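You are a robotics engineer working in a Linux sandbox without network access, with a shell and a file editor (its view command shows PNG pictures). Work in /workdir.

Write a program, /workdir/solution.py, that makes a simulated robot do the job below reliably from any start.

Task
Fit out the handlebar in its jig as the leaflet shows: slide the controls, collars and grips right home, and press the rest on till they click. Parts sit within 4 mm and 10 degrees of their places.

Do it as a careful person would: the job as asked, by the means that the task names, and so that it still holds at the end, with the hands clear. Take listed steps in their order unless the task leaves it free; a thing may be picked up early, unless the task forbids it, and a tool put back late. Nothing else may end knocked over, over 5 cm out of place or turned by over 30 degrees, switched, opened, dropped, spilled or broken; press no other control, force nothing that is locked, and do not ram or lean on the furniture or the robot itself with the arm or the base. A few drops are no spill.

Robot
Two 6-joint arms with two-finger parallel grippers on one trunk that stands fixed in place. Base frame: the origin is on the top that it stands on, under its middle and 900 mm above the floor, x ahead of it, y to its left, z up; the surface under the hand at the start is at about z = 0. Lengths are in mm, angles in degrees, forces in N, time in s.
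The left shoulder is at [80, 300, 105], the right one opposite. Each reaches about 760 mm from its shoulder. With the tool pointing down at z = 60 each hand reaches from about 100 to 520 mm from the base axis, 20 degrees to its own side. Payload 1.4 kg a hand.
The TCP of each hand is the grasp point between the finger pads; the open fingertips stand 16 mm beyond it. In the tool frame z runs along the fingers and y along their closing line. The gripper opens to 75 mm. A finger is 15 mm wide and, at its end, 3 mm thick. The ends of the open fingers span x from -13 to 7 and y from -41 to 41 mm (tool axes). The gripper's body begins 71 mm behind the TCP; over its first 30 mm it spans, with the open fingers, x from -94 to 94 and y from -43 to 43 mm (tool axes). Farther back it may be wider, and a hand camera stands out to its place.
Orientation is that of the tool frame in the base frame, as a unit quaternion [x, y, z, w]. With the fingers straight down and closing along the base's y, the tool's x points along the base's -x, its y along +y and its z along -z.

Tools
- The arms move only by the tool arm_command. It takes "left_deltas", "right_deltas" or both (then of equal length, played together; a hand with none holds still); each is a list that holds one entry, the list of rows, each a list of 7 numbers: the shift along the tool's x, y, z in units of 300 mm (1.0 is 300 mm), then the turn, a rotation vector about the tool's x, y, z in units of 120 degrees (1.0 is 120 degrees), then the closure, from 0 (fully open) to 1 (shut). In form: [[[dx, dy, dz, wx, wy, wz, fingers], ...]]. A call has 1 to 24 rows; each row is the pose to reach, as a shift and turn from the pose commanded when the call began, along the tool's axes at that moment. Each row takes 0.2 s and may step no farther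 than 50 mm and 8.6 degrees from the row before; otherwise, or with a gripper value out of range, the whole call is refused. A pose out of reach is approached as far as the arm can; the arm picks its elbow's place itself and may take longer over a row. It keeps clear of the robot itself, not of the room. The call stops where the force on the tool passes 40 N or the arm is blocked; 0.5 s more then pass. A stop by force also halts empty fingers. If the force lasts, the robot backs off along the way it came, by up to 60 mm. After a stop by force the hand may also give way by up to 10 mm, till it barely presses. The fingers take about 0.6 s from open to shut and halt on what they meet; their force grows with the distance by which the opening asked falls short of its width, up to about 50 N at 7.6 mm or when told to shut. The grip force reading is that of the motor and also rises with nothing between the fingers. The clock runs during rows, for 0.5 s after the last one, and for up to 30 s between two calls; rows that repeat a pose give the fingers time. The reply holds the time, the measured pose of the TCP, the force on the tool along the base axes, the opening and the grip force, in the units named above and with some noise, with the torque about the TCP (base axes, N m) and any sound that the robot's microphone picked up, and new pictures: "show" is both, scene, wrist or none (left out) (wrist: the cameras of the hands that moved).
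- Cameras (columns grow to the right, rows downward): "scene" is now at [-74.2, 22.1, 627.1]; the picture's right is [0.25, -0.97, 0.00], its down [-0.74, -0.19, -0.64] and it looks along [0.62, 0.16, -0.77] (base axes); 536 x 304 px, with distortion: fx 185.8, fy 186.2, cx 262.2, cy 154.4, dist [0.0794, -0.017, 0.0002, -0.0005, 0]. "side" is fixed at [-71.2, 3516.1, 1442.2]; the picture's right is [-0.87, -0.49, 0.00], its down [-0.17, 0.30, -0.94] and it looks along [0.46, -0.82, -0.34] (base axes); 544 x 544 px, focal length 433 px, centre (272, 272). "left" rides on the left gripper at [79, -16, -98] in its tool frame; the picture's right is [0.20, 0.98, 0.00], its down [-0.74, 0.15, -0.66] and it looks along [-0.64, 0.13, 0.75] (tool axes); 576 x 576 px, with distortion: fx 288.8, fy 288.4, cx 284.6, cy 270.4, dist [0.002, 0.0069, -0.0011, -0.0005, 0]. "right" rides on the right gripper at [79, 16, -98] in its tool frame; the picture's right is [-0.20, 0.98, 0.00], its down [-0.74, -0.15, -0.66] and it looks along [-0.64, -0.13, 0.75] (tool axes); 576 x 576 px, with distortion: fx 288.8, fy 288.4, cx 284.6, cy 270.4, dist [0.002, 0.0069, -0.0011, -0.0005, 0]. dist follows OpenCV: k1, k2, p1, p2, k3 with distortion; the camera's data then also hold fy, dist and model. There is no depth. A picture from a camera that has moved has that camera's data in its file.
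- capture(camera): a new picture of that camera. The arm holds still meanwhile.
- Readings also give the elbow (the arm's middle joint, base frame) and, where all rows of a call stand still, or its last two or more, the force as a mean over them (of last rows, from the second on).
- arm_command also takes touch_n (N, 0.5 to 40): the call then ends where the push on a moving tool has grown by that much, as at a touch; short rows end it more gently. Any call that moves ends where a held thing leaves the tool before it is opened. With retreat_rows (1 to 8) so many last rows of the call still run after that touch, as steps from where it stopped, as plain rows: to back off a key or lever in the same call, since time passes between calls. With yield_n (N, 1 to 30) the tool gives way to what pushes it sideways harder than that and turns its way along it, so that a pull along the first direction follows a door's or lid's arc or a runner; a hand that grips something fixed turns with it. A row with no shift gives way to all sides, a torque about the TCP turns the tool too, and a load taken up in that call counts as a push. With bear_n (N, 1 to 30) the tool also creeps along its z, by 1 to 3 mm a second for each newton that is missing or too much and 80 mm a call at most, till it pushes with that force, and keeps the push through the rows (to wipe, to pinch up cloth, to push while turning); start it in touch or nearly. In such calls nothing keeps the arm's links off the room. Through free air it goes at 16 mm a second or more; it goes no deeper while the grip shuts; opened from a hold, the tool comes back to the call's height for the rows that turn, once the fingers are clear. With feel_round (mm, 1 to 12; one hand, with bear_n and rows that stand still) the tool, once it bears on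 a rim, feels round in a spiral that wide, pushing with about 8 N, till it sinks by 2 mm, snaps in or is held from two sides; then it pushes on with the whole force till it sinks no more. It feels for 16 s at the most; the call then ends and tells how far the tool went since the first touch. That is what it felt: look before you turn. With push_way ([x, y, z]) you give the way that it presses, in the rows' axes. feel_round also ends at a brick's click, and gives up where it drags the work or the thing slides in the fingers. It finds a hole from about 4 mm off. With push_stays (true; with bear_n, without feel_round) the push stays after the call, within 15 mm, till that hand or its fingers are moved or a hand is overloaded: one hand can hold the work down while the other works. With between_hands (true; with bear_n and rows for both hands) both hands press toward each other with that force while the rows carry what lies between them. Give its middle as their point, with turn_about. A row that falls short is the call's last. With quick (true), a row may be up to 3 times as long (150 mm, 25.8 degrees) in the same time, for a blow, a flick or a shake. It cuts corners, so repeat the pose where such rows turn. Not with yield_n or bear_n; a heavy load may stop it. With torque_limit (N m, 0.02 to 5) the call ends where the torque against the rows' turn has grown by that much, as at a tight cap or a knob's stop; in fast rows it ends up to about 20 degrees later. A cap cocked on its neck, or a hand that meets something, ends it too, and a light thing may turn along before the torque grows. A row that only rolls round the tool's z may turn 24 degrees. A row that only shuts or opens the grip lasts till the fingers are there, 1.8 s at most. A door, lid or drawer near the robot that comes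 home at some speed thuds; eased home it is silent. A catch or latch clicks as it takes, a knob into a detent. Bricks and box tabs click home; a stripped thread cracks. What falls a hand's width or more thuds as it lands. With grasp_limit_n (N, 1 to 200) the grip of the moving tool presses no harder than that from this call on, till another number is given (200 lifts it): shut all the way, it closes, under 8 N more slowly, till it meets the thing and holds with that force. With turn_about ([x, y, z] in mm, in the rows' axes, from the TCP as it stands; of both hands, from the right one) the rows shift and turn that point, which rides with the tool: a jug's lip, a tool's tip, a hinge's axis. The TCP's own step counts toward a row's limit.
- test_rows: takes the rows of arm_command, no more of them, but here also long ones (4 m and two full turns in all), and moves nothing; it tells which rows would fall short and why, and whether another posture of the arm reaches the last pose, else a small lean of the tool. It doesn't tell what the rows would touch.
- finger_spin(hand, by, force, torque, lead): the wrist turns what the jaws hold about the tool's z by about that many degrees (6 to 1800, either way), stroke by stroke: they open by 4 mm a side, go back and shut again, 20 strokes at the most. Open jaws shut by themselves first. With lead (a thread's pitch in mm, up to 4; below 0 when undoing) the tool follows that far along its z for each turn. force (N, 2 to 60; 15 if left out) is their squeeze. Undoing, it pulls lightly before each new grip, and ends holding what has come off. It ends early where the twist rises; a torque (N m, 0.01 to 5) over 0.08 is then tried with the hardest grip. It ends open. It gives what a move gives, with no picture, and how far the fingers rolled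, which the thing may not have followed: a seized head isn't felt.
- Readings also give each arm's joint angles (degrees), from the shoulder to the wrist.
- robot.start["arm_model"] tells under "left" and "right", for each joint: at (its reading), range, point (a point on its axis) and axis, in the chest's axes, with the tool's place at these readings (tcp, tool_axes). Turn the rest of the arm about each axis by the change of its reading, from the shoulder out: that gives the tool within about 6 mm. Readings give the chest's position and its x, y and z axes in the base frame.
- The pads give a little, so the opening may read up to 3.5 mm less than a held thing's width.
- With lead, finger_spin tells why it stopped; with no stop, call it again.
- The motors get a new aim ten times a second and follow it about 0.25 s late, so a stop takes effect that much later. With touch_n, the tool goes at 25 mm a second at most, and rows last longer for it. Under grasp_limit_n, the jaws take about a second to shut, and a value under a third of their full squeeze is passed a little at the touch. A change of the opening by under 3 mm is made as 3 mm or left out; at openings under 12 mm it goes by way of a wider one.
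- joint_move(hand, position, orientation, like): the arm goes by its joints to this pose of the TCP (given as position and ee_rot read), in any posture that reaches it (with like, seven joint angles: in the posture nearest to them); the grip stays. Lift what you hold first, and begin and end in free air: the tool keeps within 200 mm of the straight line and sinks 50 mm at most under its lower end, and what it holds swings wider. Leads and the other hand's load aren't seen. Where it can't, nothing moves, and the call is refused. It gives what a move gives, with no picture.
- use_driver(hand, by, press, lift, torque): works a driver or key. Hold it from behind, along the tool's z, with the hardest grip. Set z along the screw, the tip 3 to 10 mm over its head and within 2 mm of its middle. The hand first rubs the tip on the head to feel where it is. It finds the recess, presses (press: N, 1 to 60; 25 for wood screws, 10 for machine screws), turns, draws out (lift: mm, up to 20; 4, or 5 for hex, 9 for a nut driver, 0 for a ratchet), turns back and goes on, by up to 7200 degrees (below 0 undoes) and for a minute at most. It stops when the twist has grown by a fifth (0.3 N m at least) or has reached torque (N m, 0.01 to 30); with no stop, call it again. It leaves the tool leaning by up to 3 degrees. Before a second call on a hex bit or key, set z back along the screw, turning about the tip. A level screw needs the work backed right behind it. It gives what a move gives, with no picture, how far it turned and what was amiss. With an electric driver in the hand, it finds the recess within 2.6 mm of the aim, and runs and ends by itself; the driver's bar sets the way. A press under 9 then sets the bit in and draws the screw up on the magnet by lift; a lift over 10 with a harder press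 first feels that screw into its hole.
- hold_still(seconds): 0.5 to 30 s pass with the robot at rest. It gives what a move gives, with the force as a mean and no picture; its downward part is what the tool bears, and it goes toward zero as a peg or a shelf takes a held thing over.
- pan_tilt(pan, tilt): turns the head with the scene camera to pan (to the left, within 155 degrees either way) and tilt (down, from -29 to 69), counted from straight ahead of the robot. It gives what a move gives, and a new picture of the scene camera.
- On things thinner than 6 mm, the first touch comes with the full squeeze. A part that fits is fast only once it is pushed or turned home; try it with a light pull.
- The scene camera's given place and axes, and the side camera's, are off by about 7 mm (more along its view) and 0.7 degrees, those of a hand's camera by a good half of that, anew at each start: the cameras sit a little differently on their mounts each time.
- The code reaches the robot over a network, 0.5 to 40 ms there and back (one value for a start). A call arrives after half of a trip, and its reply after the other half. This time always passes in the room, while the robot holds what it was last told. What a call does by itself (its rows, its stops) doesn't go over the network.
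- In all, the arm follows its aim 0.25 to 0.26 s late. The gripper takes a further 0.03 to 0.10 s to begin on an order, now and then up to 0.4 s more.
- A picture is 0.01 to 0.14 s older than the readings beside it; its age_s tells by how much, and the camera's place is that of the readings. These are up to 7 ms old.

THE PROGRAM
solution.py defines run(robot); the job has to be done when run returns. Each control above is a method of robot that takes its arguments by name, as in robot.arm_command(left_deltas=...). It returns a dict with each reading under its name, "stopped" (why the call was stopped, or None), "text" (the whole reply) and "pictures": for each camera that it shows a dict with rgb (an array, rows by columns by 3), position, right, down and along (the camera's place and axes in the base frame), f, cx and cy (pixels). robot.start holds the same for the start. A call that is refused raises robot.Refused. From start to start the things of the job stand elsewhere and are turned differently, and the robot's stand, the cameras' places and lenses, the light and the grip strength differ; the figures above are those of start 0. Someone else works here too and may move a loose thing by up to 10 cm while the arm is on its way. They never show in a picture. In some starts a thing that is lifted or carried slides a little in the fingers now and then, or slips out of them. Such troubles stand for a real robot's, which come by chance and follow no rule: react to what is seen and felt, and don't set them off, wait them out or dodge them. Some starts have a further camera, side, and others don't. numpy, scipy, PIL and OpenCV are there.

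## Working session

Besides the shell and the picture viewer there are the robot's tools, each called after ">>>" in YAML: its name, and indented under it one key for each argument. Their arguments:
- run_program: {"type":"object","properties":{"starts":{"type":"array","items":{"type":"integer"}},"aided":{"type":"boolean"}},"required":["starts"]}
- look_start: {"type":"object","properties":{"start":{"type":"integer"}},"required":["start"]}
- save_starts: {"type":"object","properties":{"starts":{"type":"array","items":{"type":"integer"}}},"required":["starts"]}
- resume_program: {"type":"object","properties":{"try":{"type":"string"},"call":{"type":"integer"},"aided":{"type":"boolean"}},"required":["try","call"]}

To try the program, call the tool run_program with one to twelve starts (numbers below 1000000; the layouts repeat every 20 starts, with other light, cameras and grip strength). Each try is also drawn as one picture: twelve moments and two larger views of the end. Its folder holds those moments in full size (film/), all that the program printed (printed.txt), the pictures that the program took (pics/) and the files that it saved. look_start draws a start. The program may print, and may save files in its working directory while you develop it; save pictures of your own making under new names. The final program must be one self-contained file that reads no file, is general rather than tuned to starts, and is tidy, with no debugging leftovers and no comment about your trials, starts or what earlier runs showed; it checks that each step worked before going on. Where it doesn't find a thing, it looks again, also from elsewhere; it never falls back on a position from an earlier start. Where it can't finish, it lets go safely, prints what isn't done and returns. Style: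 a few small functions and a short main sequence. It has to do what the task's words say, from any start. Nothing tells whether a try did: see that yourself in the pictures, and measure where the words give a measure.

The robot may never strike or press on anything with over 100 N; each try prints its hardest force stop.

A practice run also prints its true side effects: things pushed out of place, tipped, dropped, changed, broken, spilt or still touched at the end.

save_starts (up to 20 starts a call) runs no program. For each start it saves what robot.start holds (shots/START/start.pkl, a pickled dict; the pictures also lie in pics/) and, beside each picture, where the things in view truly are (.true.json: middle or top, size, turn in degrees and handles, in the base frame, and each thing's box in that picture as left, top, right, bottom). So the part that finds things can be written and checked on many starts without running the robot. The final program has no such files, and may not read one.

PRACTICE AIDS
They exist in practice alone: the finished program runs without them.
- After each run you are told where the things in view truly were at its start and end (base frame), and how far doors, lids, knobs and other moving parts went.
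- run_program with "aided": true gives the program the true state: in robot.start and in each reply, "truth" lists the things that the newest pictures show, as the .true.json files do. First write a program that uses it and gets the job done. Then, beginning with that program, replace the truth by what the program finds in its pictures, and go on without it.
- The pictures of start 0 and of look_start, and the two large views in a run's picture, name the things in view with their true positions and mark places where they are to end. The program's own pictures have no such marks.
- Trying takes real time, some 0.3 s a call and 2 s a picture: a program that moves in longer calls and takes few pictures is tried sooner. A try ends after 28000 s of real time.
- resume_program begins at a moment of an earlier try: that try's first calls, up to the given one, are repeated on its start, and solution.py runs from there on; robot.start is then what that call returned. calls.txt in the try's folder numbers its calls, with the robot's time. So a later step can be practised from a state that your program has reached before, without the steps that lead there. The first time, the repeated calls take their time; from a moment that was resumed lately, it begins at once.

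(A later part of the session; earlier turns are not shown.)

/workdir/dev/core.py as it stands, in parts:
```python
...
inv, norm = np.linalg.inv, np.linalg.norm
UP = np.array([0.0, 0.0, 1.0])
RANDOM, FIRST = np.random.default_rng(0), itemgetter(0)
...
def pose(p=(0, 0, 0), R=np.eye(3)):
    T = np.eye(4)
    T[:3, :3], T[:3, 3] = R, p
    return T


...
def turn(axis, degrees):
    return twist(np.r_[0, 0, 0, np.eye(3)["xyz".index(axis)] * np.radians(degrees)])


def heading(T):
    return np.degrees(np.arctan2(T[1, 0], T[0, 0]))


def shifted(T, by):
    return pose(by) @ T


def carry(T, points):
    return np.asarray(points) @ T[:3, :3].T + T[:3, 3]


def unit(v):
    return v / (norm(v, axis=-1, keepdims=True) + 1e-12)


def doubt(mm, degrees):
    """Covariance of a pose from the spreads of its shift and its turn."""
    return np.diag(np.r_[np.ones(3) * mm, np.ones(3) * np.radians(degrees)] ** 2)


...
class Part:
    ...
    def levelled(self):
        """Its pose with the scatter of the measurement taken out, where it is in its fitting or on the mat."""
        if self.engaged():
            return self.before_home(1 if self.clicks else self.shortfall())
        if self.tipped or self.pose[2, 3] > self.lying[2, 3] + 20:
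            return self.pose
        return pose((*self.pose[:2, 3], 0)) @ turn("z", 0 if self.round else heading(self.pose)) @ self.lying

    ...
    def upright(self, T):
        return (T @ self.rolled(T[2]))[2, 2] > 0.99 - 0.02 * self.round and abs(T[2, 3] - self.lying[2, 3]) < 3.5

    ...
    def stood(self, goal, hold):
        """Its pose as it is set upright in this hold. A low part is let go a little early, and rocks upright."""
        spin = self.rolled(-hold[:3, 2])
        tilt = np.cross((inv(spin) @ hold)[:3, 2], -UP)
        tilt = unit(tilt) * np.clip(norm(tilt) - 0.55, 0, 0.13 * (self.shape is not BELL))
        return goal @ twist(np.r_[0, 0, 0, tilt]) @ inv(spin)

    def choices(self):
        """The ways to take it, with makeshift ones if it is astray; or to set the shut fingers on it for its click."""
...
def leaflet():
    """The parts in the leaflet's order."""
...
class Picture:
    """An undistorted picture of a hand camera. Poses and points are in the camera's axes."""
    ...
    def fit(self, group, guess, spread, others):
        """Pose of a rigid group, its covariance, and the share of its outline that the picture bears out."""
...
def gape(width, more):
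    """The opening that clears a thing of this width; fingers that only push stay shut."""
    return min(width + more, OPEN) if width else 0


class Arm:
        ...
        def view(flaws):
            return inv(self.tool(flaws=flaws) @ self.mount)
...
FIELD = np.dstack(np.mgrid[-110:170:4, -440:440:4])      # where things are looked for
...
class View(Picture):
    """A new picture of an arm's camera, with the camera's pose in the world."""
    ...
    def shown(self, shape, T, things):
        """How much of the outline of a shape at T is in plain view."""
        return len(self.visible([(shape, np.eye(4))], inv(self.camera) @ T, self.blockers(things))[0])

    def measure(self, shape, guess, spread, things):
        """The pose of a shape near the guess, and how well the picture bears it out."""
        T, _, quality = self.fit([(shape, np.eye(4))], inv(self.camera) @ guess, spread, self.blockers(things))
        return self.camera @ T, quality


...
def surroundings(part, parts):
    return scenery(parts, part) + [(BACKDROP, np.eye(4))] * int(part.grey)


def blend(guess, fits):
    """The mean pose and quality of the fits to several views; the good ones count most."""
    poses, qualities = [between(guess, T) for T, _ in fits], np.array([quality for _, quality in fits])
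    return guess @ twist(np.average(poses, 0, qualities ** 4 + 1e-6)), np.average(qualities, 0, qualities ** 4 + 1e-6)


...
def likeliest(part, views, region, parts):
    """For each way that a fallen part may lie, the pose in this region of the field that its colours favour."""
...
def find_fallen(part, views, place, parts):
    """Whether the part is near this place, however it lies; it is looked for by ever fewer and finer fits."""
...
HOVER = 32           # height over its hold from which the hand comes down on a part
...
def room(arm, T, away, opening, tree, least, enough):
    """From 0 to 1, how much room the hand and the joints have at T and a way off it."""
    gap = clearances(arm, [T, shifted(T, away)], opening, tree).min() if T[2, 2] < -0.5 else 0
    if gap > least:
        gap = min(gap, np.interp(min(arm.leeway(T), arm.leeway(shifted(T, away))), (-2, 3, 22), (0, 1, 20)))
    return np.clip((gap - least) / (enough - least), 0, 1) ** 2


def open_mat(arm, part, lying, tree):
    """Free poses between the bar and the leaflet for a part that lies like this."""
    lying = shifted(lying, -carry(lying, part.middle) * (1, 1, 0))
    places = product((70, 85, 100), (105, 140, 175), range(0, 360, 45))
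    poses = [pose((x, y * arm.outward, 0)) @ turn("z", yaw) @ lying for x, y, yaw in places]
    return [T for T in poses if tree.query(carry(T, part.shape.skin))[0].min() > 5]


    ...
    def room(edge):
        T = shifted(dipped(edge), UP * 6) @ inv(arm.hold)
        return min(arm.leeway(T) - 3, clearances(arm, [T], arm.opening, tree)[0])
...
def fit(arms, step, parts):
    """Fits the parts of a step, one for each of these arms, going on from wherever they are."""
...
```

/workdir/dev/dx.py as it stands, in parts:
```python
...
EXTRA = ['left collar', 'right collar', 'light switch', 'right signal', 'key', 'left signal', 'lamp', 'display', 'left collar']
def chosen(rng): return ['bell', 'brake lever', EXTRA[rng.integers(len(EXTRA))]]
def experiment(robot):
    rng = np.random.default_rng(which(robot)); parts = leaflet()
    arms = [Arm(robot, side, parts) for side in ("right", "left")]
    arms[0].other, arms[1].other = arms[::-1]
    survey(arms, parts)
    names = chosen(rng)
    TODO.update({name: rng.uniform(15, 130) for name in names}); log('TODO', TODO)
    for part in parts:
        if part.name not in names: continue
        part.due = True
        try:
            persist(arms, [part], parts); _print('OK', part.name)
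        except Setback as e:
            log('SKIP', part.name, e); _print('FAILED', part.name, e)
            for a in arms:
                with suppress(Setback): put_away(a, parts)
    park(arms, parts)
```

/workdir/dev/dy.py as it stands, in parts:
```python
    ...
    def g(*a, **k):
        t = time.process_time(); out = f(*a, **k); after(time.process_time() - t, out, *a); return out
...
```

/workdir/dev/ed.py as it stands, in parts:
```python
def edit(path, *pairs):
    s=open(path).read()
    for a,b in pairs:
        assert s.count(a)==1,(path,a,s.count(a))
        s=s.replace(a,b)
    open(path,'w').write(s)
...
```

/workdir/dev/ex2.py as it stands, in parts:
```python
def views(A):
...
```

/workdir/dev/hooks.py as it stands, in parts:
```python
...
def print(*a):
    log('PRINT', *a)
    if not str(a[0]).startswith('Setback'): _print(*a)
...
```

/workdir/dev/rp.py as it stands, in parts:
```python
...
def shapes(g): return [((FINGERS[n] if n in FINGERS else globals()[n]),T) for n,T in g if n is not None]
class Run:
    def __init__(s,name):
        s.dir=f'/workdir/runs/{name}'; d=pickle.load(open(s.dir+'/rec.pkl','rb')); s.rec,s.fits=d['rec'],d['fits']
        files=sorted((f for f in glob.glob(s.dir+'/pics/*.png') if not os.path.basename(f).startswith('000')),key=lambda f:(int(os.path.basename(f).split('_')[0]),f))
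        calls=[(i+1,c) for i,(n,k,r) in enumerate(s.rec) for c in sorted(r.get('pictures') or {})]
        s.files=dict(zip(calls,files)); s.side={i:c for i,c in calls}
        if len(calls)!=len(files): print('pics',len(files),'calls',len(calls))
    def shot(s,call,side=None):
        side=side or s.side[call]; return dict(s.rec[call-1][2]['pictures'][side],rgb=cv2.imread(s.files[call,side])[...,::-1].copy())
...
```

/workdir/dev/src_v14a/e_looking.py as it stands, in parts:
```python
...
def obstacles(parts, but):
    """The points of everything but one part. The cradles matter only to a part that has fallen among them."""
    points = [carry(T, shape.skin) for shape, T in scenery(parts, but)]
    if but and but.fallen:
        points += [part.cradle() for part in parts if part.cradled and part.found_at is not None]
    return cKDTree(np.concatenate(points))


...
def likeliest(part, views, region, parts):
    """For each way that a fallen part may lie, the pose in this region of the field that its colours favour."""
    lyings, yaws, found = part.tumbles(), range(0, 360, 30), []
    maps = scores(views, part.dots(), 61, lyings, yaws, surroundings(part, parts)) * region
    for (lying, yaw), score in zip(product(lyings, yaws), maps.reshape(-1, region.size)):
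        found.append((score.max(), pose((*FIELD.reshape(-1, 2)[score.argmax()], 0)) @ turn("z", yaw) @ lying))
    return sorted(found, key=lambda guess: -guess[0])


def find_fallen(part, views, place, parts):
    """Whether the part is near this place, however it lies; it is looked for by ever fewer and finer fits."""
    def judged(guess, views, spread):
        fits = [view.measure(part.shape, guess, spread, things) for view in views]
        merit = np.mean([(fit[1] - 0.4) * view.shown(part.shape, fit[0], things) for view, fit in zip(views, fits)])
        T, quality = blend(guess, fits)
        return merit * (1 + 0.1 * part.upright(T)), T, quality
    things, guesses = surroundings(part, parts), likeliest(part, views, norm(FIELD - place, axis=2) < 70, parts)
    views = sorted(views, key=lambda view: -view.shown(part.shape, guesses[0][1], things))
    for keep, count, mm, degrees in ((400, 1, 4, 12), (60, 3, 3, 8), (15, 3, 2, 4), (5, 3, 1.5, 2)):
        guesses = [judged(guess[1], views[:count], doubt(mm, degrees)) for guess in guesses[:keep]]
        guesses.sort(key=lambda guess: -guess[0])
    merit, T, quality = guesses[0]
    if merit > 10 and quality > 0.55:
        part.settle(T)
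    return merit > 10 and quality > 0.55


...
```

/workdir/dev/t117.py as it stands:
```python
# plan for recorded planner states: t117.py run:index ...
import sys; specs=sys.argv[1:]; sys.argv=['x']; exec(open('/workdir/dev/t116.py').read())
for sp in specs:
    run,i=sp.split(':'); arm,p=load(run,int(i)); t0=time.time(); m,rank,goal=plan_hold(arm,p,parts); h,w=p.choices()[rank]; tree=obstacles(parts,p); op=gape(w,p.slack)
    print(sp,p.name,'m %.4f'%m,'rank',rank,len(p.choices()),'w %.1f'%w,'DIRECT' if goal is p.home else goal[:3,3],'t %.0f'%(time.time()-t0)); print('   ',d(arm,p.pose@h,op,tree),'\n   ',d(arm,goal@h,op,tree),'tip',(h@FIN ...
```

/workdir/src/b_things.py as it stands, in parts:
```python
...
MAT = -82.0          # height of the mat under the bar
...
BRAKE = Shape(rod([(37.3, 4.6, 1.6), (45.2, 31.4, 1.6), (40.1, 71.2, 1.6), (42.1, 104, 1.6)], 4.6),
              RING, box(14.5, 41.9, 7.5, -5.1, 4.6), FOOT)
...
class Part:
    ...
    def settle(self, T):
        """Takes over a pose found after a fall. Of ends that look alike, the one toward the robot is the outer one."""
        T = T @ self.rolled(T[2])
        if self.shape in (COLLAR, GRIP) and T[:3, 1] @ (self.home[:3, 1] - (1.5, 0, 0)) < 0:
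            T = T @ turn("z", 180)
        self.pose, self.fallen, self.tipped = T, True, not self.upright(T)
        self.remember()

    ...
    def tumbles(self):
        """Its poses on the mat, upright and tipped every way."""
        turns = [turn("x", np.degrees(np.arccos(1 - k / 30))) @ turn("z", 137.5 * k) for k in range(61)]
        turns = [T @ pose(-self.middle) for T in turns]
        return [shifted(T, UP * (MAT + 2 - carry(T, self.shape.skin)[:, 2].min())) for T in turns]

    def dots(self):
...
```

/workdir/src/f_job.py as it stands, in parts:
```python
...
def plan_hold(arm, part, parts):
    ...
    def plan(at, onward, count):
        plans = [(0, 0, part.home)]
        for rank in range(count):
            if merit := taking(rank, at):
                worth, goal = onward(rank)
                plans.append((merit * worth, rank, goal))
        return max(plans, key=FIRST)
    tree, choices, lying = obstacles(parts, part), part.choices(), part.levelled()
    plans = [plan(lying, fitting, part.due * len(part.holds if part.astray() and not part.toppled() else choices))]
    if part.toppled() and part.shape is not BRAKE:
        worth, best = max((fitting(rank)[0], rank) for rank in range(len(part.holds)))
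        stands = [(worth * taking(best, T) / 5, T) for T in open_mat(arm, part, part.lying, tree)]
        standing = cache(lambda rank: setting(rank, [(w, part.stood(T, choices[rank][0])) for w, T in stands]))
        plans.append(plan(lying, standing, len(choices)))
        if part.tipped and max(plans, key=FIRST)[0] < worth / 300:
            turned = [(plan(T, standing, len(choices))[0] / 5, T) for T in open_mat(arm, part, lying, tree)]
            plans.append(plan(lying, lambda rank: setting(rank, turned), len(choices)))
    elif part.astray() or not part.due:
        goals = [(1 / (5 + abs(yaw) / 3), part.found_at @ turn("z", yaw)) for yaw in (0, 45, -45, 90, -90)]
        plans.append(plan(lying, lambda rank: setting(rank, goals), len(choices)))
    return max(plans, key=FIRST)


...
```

```bash
cd /workdir; cat > dev/t118.py <<'EOF'
# offline replay of find_fallen: t118.py run:index ...
import sys,time; specs=sys.argv[1:]; sys.argv=['x']; exec(open('/workdir/dev/rp.py').read().split("if __name__")[0])
def load(run,i):
    R=Run(run); f=pickle.load(open(R.dir+'/falls.pkl','rb'))[i]; parts=leaflet(); views=[]
    for q in parts: q.pose,q.found_at,q.fitted=f['known'][q.name],f['found'][q.name],q.name in f['fitted']
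    p=next(q for q in parts if q.name==f['name']); p.pose=None
    for call,cam,hd in f['views']:
        v=View.__new__(View); Picture.__init__(v,R.shot(call)); v.camera,v.hand,v.call=cam,shapes(hd),call; views.append(v)
    return p,parts,views,f
def tell(p,T): return '%s tilt %.0f yaw %.0f up %s'%(carry(T,(p.shape.skin.min(0)+p.shape.skin.max(0))/2)+[250,70,94],np.degrees(np.arccos(np.clip(T[2,2],-1,1))),heading(T),T[2,:3].round(2))
for sp in specs:
    run,i=sp.split(':'); p,parts,views,f=load(run,int(i)); t0=time.time()
    ok=find_fallen(p,views,f['place'],parts); t=sorted(f['truth'],key=lambda t:norm(np.array(t['centre'][:2])-[250,70]-f['place']))[:1]
    print(sp,p.name,ok and tell(p,p.pose),'| true',[(x['centre'],x['tilt']) for x in t],'t %.0f'%(time.time()-t0),flush=True)
EOF
export OMP_NUM_THREADS=1 OPENBLAS_NUM_THREADS=1; python dev/rp.py /tmp/o.png 0.8 3 040_start151:106 :108 :110 :112 :114
```

```text
(no output)
```

View /tmp/o.png

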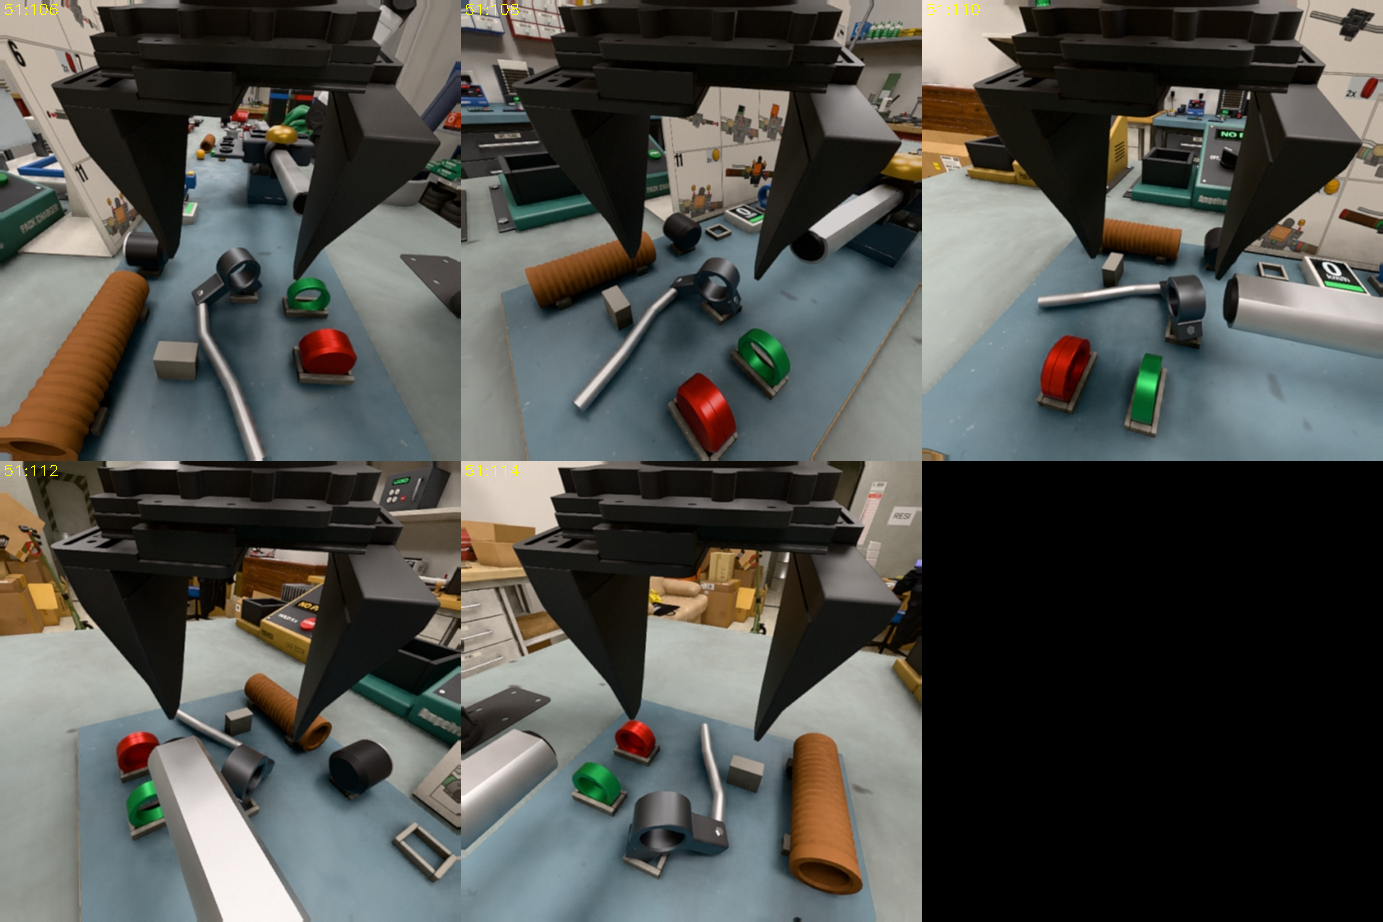

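```bash
cd /workdir && cat > /tmp/t.py <<'EOF'
import sys; sys.argv=['x']; exec(open('/workdir/dev/t118.py').read())
p,parts,views,f=load('040_start151',0); place=f['place']; t0=time.time()
things=surroundings(p,parts); G=likeliest(p,views,norm(FIELD-place,axis=2)<70,parts); print('likeliest',time.time()-t0)
for s,T in G[:6]: print('%.3f'%s,tell(p,T))
views=sorted(views,key=lambda v:-v.shown(p.shape,G[0][1],things)); print([v.call for v in views])
def judged(guess, views, spread):
    fits = [view.measure(p.shape, guess, spread, things) for view in views]
    merit = np.mean([(fit[1] - 0.4) * view.shown(p.shape, fit[0], things) for view, fit in zip(views, fits)])
    T, quality = blend(guess, fits)
    return merit, T, quality
for keep,count,mm,deg in ((400, 1, 4, 12), (60, 3, 3, 8), (15, 3, 2, 4), (5, 3, 1.5, 2)):
    G=[judged(g[1],views[:count],doubt(mm,deg)) for g in G[:keep]]; G.sort(key=lambda g:-g[0]); print('stage',keep,time.time()-t0)
    for m,T,q in G[:4]: print('  %.1f %.2f'%(m,q),tell(p,T),[round(v.measure(p.shape,T,doubt(2,3),things)[1],2) for v in views])
S=p.shape.skin-p.middle
U=np.array([(turn("x", np.degrees(np.arccos(1 - k / 100))) @ turn("z", 137.5 * k))[2,:3] for k in range(201)]); H=(-U@S.T).max(1)
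for u in ([0,0,1],[-.54,.31,.78],[-.54,0,.84],[-.3,.1,.95],[-.6,.35,.72]): h=(-S@unit(np.array(u))).max(); print(u,h.round(1),(H<h).mean().round(2))
EOF
export OMP_NUM_THREADS=1 OPENBLAS_NUM_THREADS=1; python /tmp/t.py
```

```text
likeliest 31.258310556411743
0.528 [363.  343.6  37.8] tilt 100 yaw 40 up [ 0.7 -0.7 -0.2]
0.520 [352.4 308.8  37.8] tilt 100 yaw -20 up [ 0.7 -0.7 -0.2]
0.518 [330.1 340.5  56.2] tilt 94 yaw 39 up [ 1.   0.2 -0.1]
0.510 [354.9 330.3  56.2] tilt 94 yaw -81 up [ 1.   0.2 -0.1]
0.506 [349.6 303.   37.8] tilt 100 yaw -50 up [ 0.7 -0.7 -0.2]
0.505 [365.2 354.4  37.8] tilt 100 yaw 70 up [ 0.7 -0.7 -0.2]
[114, 106, 112, 110, 108]
stage 400 56.79744601249695
  25.0 0.50 [285.1 345.8  29.1] tilt 33 yaw 28 up [-0.6  0.   0.8] [np.float64(0.53), np.float64(0.55), np.float64(0.64), np.float64(0.52), np.float64(0.52)]
  4.2 0.42 [325.7 323.3  48.7] tilt 29 yaw 85 up [-0.2 -0.5  0.9] [np.float64(0.42), np.float64(0.19), np.float64(0.11), np.float64(0.1), np.float64(0.17)]
  -8.8 0.36 [321.5 335.9  56.9] tilt 39 yaw 104 up [ 0.4 -0.5  0.8] [np.float64(0.37), np.float64(0.25), np.float64(0.14), np.float64(0.16), np.float64(0.21)]
  -9.0 0.36 [408.1 314.7  65. ] tilt 11 yaw -88 up [-0.2  0.   1. ] [np.float64(0.38), np.float64(0.25), np.float64(0.14), np.float64(0.19), np.float64(0.23)]
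stage 60 67.40535020828247
  44.2 0.63 [285.2 345.3  28.3] tilt 34 yaw 27 up [-0.6  0.   0.8] [np.float64(0.6), np.float64(0.56), np.float64(0.69), np.float64(0.52), np.float64(0.55)]
  -5.9 0.49 [334.  262.8  36.6] tilt 148 yaw 28 up [-0.5 -0.  -0.8] [np.float64(0.36), np.float64(0.52), np.float64(0.3), np.float64(0.35), np.float64(0.41)]
  -6.3 0.35 [405.  309.7  75.8] tilt 87 yaw -44 up [-1.   0.   0.1] [np.float64(0.31), np.float64(0.37), np.float64(0.24), np.float64(0.16), np.float64(0.31)]
  -9.0 0.39 [408.4 314.9  70.3] tilt 18 yaw -85 up [-0.3  0.1  0.9] [np.float64(0.37), np.float64(0.35), np.float64(0.15), np.float64(0.2), np.float64(0.29)]
stage 15 70.86763048171997
  46.6 0.64 [285.5 345.4  28. ] tilt 34 yaw 27 up [-0.6  0.   0.8] [np.float64(0.5), np.float64(0.57), np.float64(0.68), np.float64(0.53), np.float64(0.55)]
  -5.2 0.45 [334.3 262.6  36.9] tilt 148 yaw 29 up [-0.5  0.  -0.8] [np.float64(0.37), np.float64(0.52), np.float64(0.27), np.float64(0.39), np.float64(0.39)]
  -5.3 0.37 [404.4 312.8  77.8] tilt 88 yaw -10 up [-1.   0.1  0. ] [np.float64(0.37), np.float64(0.41), np.float64(0.22), np.float64(0.18), np.float64(0.25)]
  -9.1 0.61 [379.6 261.9  77.5] tilt 165 yaw 24 up [ 0.1 -0.2 -1. ] [np.float64(0.16), np.float64(0.25), np.float64(0.55), np.float64(0.19), np.float64(0.24)]
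stage 5 72.62899875640869
  32.6 0.62 [286.2 345.1  27.8] tilt 34 yaw 26 up [-0.6  0.   0.8] [np.float64(0.51), np.float64(0.53), np.float64(0.69), np.float64(0.53), np.float64(0.56)]
  -4.4 0.48 [334.4 262.5  37. ] tilt 148 yaw 29 up [-0.5  0.  -0.8] [np.float64(0.36), np.float64(0.53), np.float64(0.28), np.float64(0.38), np.float64(0.38)]
  -11.9 0.36 [368.6 309.2  76.2] tilt 109 yaw -61 up [ 0.3  0.9 -0.3] [np.float64(0.35), np.float64(0.32), np.float64(0.17), np.float64(0.27), np.float64(0.27)]
  -16.5 0.40 [404.8 314.5  75.2] tilt 87 yaw -21 up [-1.   0.1  0.1] [np.float64(0.31), np.float64(0.44), np.float64(0.22), np.float64(0.14), np.float64(0.24)]
[0, 0, 1] 23.8 0.07
[-0.54, 0.31, 0.78] 23.0 0.05
[-0.54, 0, 0.84] 16.6 0.0
[-0.3, 0.1, 0.95] 21.9 0.04
[-0.6, 0.35, 0.72] 25.2 0.1
```

```bash
cd /workdir && cat dev/t111.py; python - <<'EOF'
exec(open('/workdir/dev/ed.py').read())
edit('/workdir/src/b_things.py',
('''        """Its poses on the mat, upright and tipped every way."""
        turns = [turn("x", np.degrees(np.arccos(1 - k / 30))) @ turn("z", 137.5 * k) for k in range(61)]
        turns = [T @ pose(-self.middle) for T in turns]
        return [shifted(T, UP * (MAT + 2 - carry(T, self.shape.skin)[:, 2].min())) for T in turns]
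''','''        """Its poses on the mat: upright, and tipped every way, in the finer steps the lower it then lies."""
        turns = [turn("x", np.degrees(np.arccos(1 - k / 300))) @ turn("z", 137.5 * k) for k in range(601)]
        turns = [T @ pose(-self.middle) for T in turns]
        poses = [shifted(T, UP * (MAT + 2 - carry(T, self.shape.skin)[:, 2].min())) for T in turns]
        kept = poses[:1]
        for rank, T in enumerate(sorted(poses, key=lambda T: carry(T, self.middle)[2])):
            if all(norm(T[2, :3] - other[2, :3]) > 0.17 + rank / 700 for other in kept):
                kept.append(T)
        return kept
'''))
edit('/workdir/src/e_looking.py',('range(0, 360, 30), []\n    maps','range(0, 360, 15 if part.shape is BRAKE else 30), []\n    maps'),
('''    if merit > 10 and quality > 0.55:
        part.settle(T)
    return merit > 10 and quality > 0.55
''','''    if found := merit > 10 and quality > 0.5:
        part.settle(T)
    return found
'''))
EOF
./mk.sh dx; cat > /tmp/t.py <<'EOF'
import sys; sys.argv=['x']; exec(open('/workdir/dev/t118.py').read())
print({p.name:len(p.tumbles()) for p in leaflet()})
for run,i in (('040_start151',0),('039_start148',1)):
    p,parts,views,f=load(run,i); place=f['place']; t0=time.time(); tc=np.array(f['truth'][0]['centre'])-[250,70,94]
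    things=surroundings(p,parts); G=likeliest(p,views,norm(FIELD-place,axis=2)<70,parts); print('likeliest',time.time()-t0,len(G))
    views=sorted(views,key=lambda v:-v.shown(p.shape,G[0][1],things))
    mid=(p.shape.skin.min(0)+p.shape.skin.max(0))/2
    ok=[(k,round(q,2)) for k,(s,T) in enumerate(G[:600]) for T2,q in [views[0].measure(p.shape,T,doubt(4,12),things)] if norm(carry(T2,mid)-tc)<5]
    print(ok)
EOF
export OMP_NUM_THREADS=1 OPENBLAS_NUM_THREADS=1; python /tmp/t.py
```

```text
exec(open('/workdir/dev/t110.py').read())
def spot2(views, colours, width, lyings, yaws, things, count):
    masks = [view.uncovered(view.blockers(things)) for view in views]
    maps = [[np.dstack([view.likeness(colour, width) * mask, mask]) for view, mask in zip(views, masks)] for _, colour in colours]
    apart, found = abs((yaws[:, None] - yaws + 180) % 360 - 180), []
    for lying in lyings:
        score = np.prod([coverage(views, m, carry(lying, points), yaws) for m, (points, _) in zip(maps, colours)], 0) ** (1 / len(colours))
        for _ in range(count):
            k, i, j = np.unravel_index(score.argmax(), score.shape)
            found.append((score[k, i, j], pose((*FIELD[i, j], 0)) @ turn("z", yaws[k]) @ lying))
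            score[apart[k] <= 15, max(i - 4, 0):i + 5, max(j - 4, 0):j + 5] = 0
    return sorted(found, key=lambda f: -f[0])
def tumbles(part, n=60):
    out = []
    for k in range(n):
        T = turn("x", np.degrees(np.arccos(1 - 2 * k / (n - 1)))) @ turn("z", 137.5 * k)
        P = carry(T, part.shape.skin)
        out.append(shifted(T, (0, 0, MAT + 2 - P[:, 2].min())))
    return out
def judged(part, T, views, things, mm, degrees):
    fits = [view.measure(part.shape, T, doubt(mm, degrees), things) for view in views]
    w = np.array([q ** 4 + 1e-6 for _, q in fits])
    T = T @ twist(np.average([between(T, F) for F, _ in fits], 0, w))
    return np.mean([(q - 0.4) * view.shown(part.shape, F, things) for view, (F, q) in zip(views, fits)]), T, [int(100 * q) for _, q in fits]
def fallen(part, views, parts):
    things = scenery(parts, part) + [(BACKDROP, np.eye(4))] * int(part.grey)
    colours = [(skin[RANDOM.choice(len(skin), 24)], colour) for skin, colour in zip(part.shape.skins, part.colours)]
    width = 2 * max(int(np.ptp(part.shape.skins[0], axis=0).min()), 8) + 5
    t0 = time.time()
    c = spot2(views, colours, max(width, 61), tumbles(part), np.arange(0, 360, 30), things, 12)[:400]; t1 = time.time()
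    best = sorted(views, key=lambda view: -view.shown(part.shape, c[0][1], things))[:3]
    c = [(s, T, None) for s, T in c]
    for keep, n, mm, deg in ((400, 1, 4, 12), (60, 3, 3, 8), (15, 3, 2, 4), (5, 3, 1.5, 2)):
        c = sorted((judged(part, T, best[:n], things, mm, deg) for _, T, _ in c[:keep]), key=lambda f: -f[0])
    return c, best, things, t1 - t0, time.time() - t1
if __name__ == '__main__':
    ims = []
    for i, (n, R, d) in enumerate(cases()):
        if i % int(args[1]) != int(args[0]): continue
        if d['name'] in ('key', 'display') and n > 143: continue
        parts, part, views = load(R, d); c, best, things, ta, tb = fallen(part, views, parts); tr = d['truth'][0]; m, T, q = c[0]
        print(n, d['name'], len(views), 'err', np.array(tr['centre']) - [250, 70, 94] - mid(part, T), 'tilt %.0f/%d' % (tilt(part, T), tr['tilt']), 'm %.0f' % m, q, [(int(m), int(tilt(part, T))) for m, T, _ in c[1:]], 't %.0f %.0f' % (ta, tb), flush=True)
        im = crop(best[0], part, T, things); cv2.putText(im, f'{n} {d["name"][:9]}', (3, 12), 0, 0.4, (0, 255, 255), 1); ims.append(im)
        sheet(f'/tmp/f{args[0]}.png', list(ims), 7)
{'light switch': 36, 'bell': 32, 'throttle': 36, 'brake lever': 32, 'right collar': 38, 'left collar': 38, 'right grip': 26, 'left grip': 26, 'right end cap': 40, 'left end cap': 40, 'display': 34, 'cover': 34, 'key': 23, 'lamp': 32, 'right signal': 32, 'left signal': 32}
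likeliest 17.929373264312744 768
[(162, np.float64(0.59)), (197, np.float64(0.52)), (221, np.float64(0.51)), (223, np.float64(0.62)), (242, np.float64(0.28)), (286, np.float64(0.52)), (294, np.float64(0.28)), (527, np.float64(0.6))]
likeliest 18.639460563659668 768
[(274, np.float64(0.4)), (328, np.float64(0.56))]
```

```bash
cd /workdir && python - <<'EOF'
exec(open('/workdir/dev/ed.py').read())
edit('/workdir/src/b_things.py',('0.17 + rank / 700','0.17 + rank / 1200'))
edit('/workdir/src/e_looking.py',('''    for (lying, yaw), score in zip(product(lyings, yaws), maps.reshape(-1, region.size)):
''','''    maps *= np.linspace(1, 0.7, len(maps))[:, None, None, None]
    for (lying, yaw), score in zip(product(lyings, yaws), maps.reshape(-1, region.size)):
'''),('((400, 1, 4, 12)','((500, 1, 4, 12)'))
EOF
./mk.sh dx; cat > dev/t119.py <<'EOF'
# find_fallen on all recorded drops: t119.py k n [name]
import sys; A=sys.argv[1:]; sys.argv=['x']; exec(open('/workdir/dev/t118.py').read())
cases=[]
for d in sorted(glob.glob('/workdir/runs/*/falls.pkl')):
    for i,f in enumerate(pickle.load(open(d,'rb'))):
        if f['truth'] and min(norm(np.array(t['centre'][:2])-[250,70]-f['place']) for t in f['truth'])<50: cases.append((d.split('/')[-2],f))
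for n in range(143,148):
    for f in pickle.load(open(f'/workdir/runs/037_start{n}/drops.pkl','rb')):
        if f['truth'] and f['views'] and f['name'] not in ('key','display'): cases.append((f'037_start{n}',dict(f,fitted=[],place=np.array(f['truth'][0]['centre'][:2])-[250,70]+(10,-10))))
cases=[c for c in cases if len(A)<3 or c[1]['name'].split()[-1] in A[2:]]
for k,(run,f) in enumerate(cases):
    if k%int(A[1])!=int(A[0]): continue
    R=Run(run); parts=leaflet(); views=[]
    for q in parts: q.pose,q.found_at,q.fitted=f['known'][q.name],f['found'][q.name],q.name in f['fitted']
    p=next(q for q in parts if q.name==f['name']); p.pose=None
    for call,cam,hd in f['views']:
        v=View.__new__(View); Picture.__init__(v,R.shot(call)); v.camera,v.hand,v.call=cam,shapes(hd),call; views.append(v)
    t0=time.time(); ok=find_fallen(p,views,f['place'],parts); t=sorted(f['truth'],key=lambda t:norm(np.array(t['centre'][:2])-[250,70]-f['place']))[0]
    mid=(p.shape.skin.min(0)+p.shape.skin.max(0))/2
    print(run[-3:],p.name,'err %.0f tilt %.0f/%d'%(norm(carry(p.pose,mid)+[250,70,94]-t['centre']),np.degrees(np.arccos(np.clip((p.pose[2,1] if p.rolls else p.pose[2,2]),-1,1))),t['tilt']) if ok else 'NONE',t['centre'],'t %.0f'%(time.time()-t0),flush=True)
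EOF
export OMP_NUM_THREADS=1 OPENBLAS_NUM_THREADS=1; (timeout 570 python dev/t119.py 0 2 lever bell > /tmp/a.txt 2>&1 & timeout 570 python dev/t119.py 1 2 lever bell > /tmp/b.txt 2>&1; wait); cat /tmp/a.txt /tmp/b.txt
```

```text
148 bell err 1 tilt 78/78 [403.0, 211.0, 36.0] t 54
149 bell err 1 tilt 0/0 [369.0, 214.0, 49.0] t 52
150 bell err 1 tilt 1/0 [374.0, 212.0, 42.0] t 54
151 brake lever err 3 tilt 35/33 [287.0, 344.0, 28.0] t 75
143 bell err 8 tilt 15/14 [381.0, 212.0, 44.0] t 34
144 bell err 8 tilt 87/81 [248.0, 209.0, 32.0] t 27
145 brake lever err 1 tilt 16/15 [313.0, 337.0, 37.0] t 71
146 brake lever err 2 tilt 21/20 [316.0, 336.0, 38.0] t 76
147 brake lever err 1 tilt 40/40 [312.0, 342.0, 45.0] t 75
148 brake lever err 2 tilt 37/38 [309.0, 339.0, 43.0] t 76
149 brake lever err 2 tilt 37/36 [313.0, 335.0, 41.0] t 76
150 brake lever err 1 tilt 38/38 [307.0, 338.0, 43.0] t 75
152 brake lever err 2 tilt 42/41 [311.0, 343.0, 46.0] t 74
143 brake lever err 2 tilt 35/35 [317.0, 334.0, 40.0] t 74
144 brake lever err 3 tilt 38/38 [309.0, 339.0, 44.0] t 75
146 bell err 1 tilt 0/0 [370.0, 217.0, 49.0] t 49
147 bell err 0 tilt 82/82 [345.0, 256.0, 27.0] t 48
```

```bash
cd /workdir && cat > /tmp/t.py <<'EOF'
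import sys; sys.argv=['x','99','100']; src=open('/workdir/dev/t119.py').read(); exec(src.split("cases=[c for")[0])
for run,f in cases:
    if f['name']!='bell': continue
    R=Run(run); parts=leaflet(); views=[]
    for q in parts: q.pose,q.found_at,q.fitted=f['known'][q.name],f['found'][q.name],q.name in f['fitted']
    p=parts[1]; p.pose=None
    for call,cam,hd in f['views']:
        v=View.__new__(View); Picture.__init__(v,R.shot(call)); v.camera,v.hand,v.call=cam,shapes(hd),call; views.append(v)
    if f.get('pose') is not None: p.pose=f['pose']
    else: find_fallen(p,views,f['place'],parts)
    things=surroundings(p,parts); mid=(p.shape.skin.min(0)+p.shape.skin.max(0))/2
    for a in (0,180):
        T=p.pose@turn('z',a); fits=[v.measure(p.shape,T,doubt(1.5,3),things) for v in views]
        print(run[-3:],a,'err %.0f'%norm(carry(T,mid)+[250,70,94]-f['truth'][0]['centre']),[(round(q,2),v.shown(p.shape,F,things)) for v,(F,q) in zip(views,[(F,float(q)) for F,q in fits])],flush=True)
EOF
export OMP_NUM_THREADS=1 OPENBLAS_NUM_THREADS=1; python /tmp/t.py
```

```text
148 0 err 1 [(0.61, 163), (0.57, 191), (0.67, 176), (0.69, 214), (0.67, 189)]
148 180 err 9 [(0.61, 153), (0.61, 172), (0.72, 164), (0.66, 204), (0.7, 166)]
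149 0 err 1 [(0.69, 131), (0.62, 179), (0.73, 145), (0.68, 186), (0.67, 131)]
149 180 err 9 [(0.58, 128), (0.65, 158), (0.77, 115), (0.66, 171), (0.56, 130)]
150 0 err 1 [(0.78, 131), (0.6, 166), (0.6, 142), (0.65, 179), (0.77, 116)]
150 180 err 7 [(0.69, 128), (0.65, 146), (0.59, 117), (0.67, 165), (0.63, 122)]
143 0 err 3 [(0.68, 190)]
143 180 err 11 [(0.65, 164)]
144 0 err 1 [(0.73, 63)]
144 180 err 7 [(0.75, 62)]
146 0 err 1 [(0.75, 154), (0.63, 150), (0.76, 156)]
146 180 err 9 [(0.64, 151), (0.76, 121), (0.64, 160)]
147 0 err 1 [(0.66, 133), (0.72, 177), (0.8, 228), (0.74, 229), (0.65, 211)]
147 180 err 8 [(0.66, 129), (0.68, 164), (0.77, 205), (0.71, 219), (0.68, 207)]
```

```bash
cd /workdir && python - <<'EOF'
exec(open('/workdir/dev/ed.py').read())
edit('/workdir/src/e_looking.py',('''        return merit * (1 + 0.1 * part.upright(T)), T, quality
''','''        return merit * (1 + (T * part.home)[:3, :3].sum() / 20), T, quality
'''),('''    for keep, count, mm, degrees in ((500, 1, 4, 12), (60, 3, 3, 8), (15, 3, 2, 4), (5, 3, 1.5, 2)):
        guesses = [judged(guess[1], views[:count], doubt(mm, degrees)) for guess in guesses[:keep]]
        guesses.sort(key=lambda guess: -guess[0])
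''','''    for keep, count, mm, degrees in ((500, 1, 4, 12), (60, 3, 3, 8), (15, 3, 2, 4), (4, 5, 1.5, 2)):
        poses = [guess[1] @ turn("z", flip) for guess in guesses[:keep] for flip in (0, 180)[:1 + (keep < 20)]]
        guesses = sorted((judged(T, views[:count], doubt(mm, degrees)) for T in poses), key=FIRST, reverse=True)
'''))
EOF
./mk.sh dx; cat dev/t113.py | head -20; cat > /tmp/t.py <<'EOF'
import sys; sys.argv=['x']; exec(open('/workdir/dev/t116.py').read())
arm,p=load('039_start148',0); tree=obstacles(parts,p); ch=p.choices(); lying=p.levelled()
take=lambda k,T:room(arm,T@ch[k][0],UP*HOVER,gape(ch[k][1],p.slack),tree,1.2,5)
A=[k for k in range(len(ch)) if take(k,lying)>0]; print('first',A)
stands=open_mat(arm,p,p.lying,tree); print(len(stands))
S=[(take(0,T),T) for T in stands]; print('stands ok',[(T[:2,3].tolist(),round(heading(T)),round(m,2)) for m,T in S if m>0])
B=[k for k in range(len(ch)) if any(m>0 and take(k,p.stood(T,ch[k][0]))>0 for m,T in S)]
print('can stand',[(k,round(np.degrees(np.arctan2(-ch[k][0][2,0],-ch[k][0][2,2])))) for k in B])
for T in open_mat(arm,p,lying,tree):
    a=[k for k in A if take(k,T)>0]; b=[k for k in B if take(k,T)>0]
    if a or b: print(carry(T,p.middle)[:2],'top',T[:2,2],a,b)
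EOF
export OMP_NUM_THREADS=1 OPENBLAS_NUM_THREADS=1; python /tmp/t.py | cut -c1-900
```

```text
# feasible leans by hand yaw at places on the mat (tip height h): least and most lean with gap>=2, leeway>=4
import sys,time; args=sys.argv[1:]; sys.argv=['x']; exec(open('/workdir/dev/t104.py').read().split("if __name__")[0])
name,side,h,op=args[0],args[1],float(args[2]),float(args[3]); p=stage(name); arm=arms[side]; p.fallen=True
for q in parts: q.found_at=pose(np.r_[np.subtract(KNOWN[q.name],(250,70)),0],q.home[:3,:3])@q.lying
tree=obstacles(parts,p); Y=range(-150,181,30); print(' '*12,*['%8d'%y for y in Y])
for xy in eval(args[4]):
    row=[]
    for yaw in Y:
        ok=[l for l in range(-64,72,4) for T in [pose((*xy,MAT+h))@pointing(yaw,l)@inv(FINGERTIP)] if min(arm.leeway(T),arm.leeway(shifted(T,UP*32)))>=4 and clearances(arm,[T,shifted(T,UP*32)],op,tree).min()>=2]
        row.append('%4d..%-2d'%(min(ok),max(ok)) if ok else '       -')
    print('%12s'%(xy,),*row,flush=True)
first [64, 65, 66, 108, 109, 110]
51
stands ok [([71.06388095146717, 104.9901322412628], 0, np.float64(1.0)), ([70.75925499427582, 105.74529987603944], 45, np.float64(1.0)), ([70.0098677587372, 106.06388095146717], 90, np.float64(1.0)), ([69.25470012396056, 105.75925499427582], 135, np.float64(1.0)), ([68.93611904853283, 105.0098677587372], 180, np.float64(0.0)), ([70.74529987603944, 104.24074500572418], -45, np.float64(0.04)), ([71.06388095146717, 139.99013224126278], 0, np.float64(1.0)), ([70.75925499427582, 140.74529987603944], 45, np.float64(1.0)), ([70.0098677587372, 141.06388095146716], 90, np.float64(1.0)), ([69.25470012396056, 140.75925499427584], 135, np.float64(1.0)), ([68.93611904853283, 140.00986775873722], 180, np.float64(1.0)), ([71.06388095146717, 174.99013224126278], 0, np.float64(1.0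)), ([70.75925499427582, 175.74529987603944], 45, np.float64(1.0)), ([70.0098677587372, 176.06388095146716], 90, np.float64(1.
can stand [(0, 15), (1, 25), (2, 30), (3, 35), (4, 40), (5, 45), (6, 50), (7, 55), (44, -25), (45, 25), (46, 30), (47, 35), (48, 40), (49, 45), (50, 50), (51, 55), (88, -25), (89, 25), (90, 30), (91, 35), (92, 40), (93, 45), (94, 50), (95, 55), (132, -25)]
[ 70. 105.] top [-0.1 -1. ] [64, 108] []
[ 70. 140.] top [ 1.  -0.1] [64, 108] []
[ 70. 140.] top [-0.1 -1. ] [64, 108, 109] []
[ 70. 175.] top [ 1.  -0.1] [64, 108] []
[ 70. 175.] top [-0.1 -1. ] [64, 108] []
[ 85. 105.] top [0.1 1. ] [] [7, 51, 94, 95]
[ 85. 140.] top [ 1.  -0.1] [64, 65, 108, 109] []
[ 85. 140.] top [0.1 1. ] [] [51, 95]
[ 85. 140.] top [-0.1 -1. ] [64, 108] []
[ 85. 175.] top [-0.1 -1. ] [64, 108] []
[100. 140.] top [-0.1 -1. ] [64, 108, 109] []
```

```bash
cd /workdir && python - <<'EOF'
exec(open('/workdir/dev/ed.py').read())
edit('/workdir/src/f_job.py',('''            turned = [(plan(T, standing, len(choices))[0] / 5, T) for T in open_mat(arm, part, lying, tree)]
''','''            cornered = 1e-6 * (carry(lying, part.middle)[0] > 110)
            turned = [(plan(T, standing, len(choices))[0] / 5 + cornered, T) for T in open_mat(arm, part, lying, tree)]
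'''))
edit('/workdir/dev/dx.py',("def chosen(rng): return ['bell', 'brake lever', EXTRA[rng.integers(len(EXTRA))]]","def chosen(rng): return ['bell', ['right collar', 'throttle', 'light switch', 'right collar'][rng.integers(4)]]"),
('rng.uniform(15, 130) for name','rng.uniform(60, 190) for name'))
EOF
./mk.sh dx; export OMP_NUM_THREADS=1 OPENBLAS_NUM_THREADS=1; python dev/t117.py 039_start148:0
```

```text
039_start148:0 bell m 0.0000 rank 108 133 w 37.2 [ 70.4 112.1 -63.2] t 49
    yaw -5 lean 42 roll -6 gaps [ 4.6 11.3 11.  13.5] motor 64 lee 30/29 
    yaw -95 lean 42 roll -6 gaps [ 5.9 13.8 20.   9.3] motor 32 lee 26/22 tip [-1.7  0.  22. ]
```

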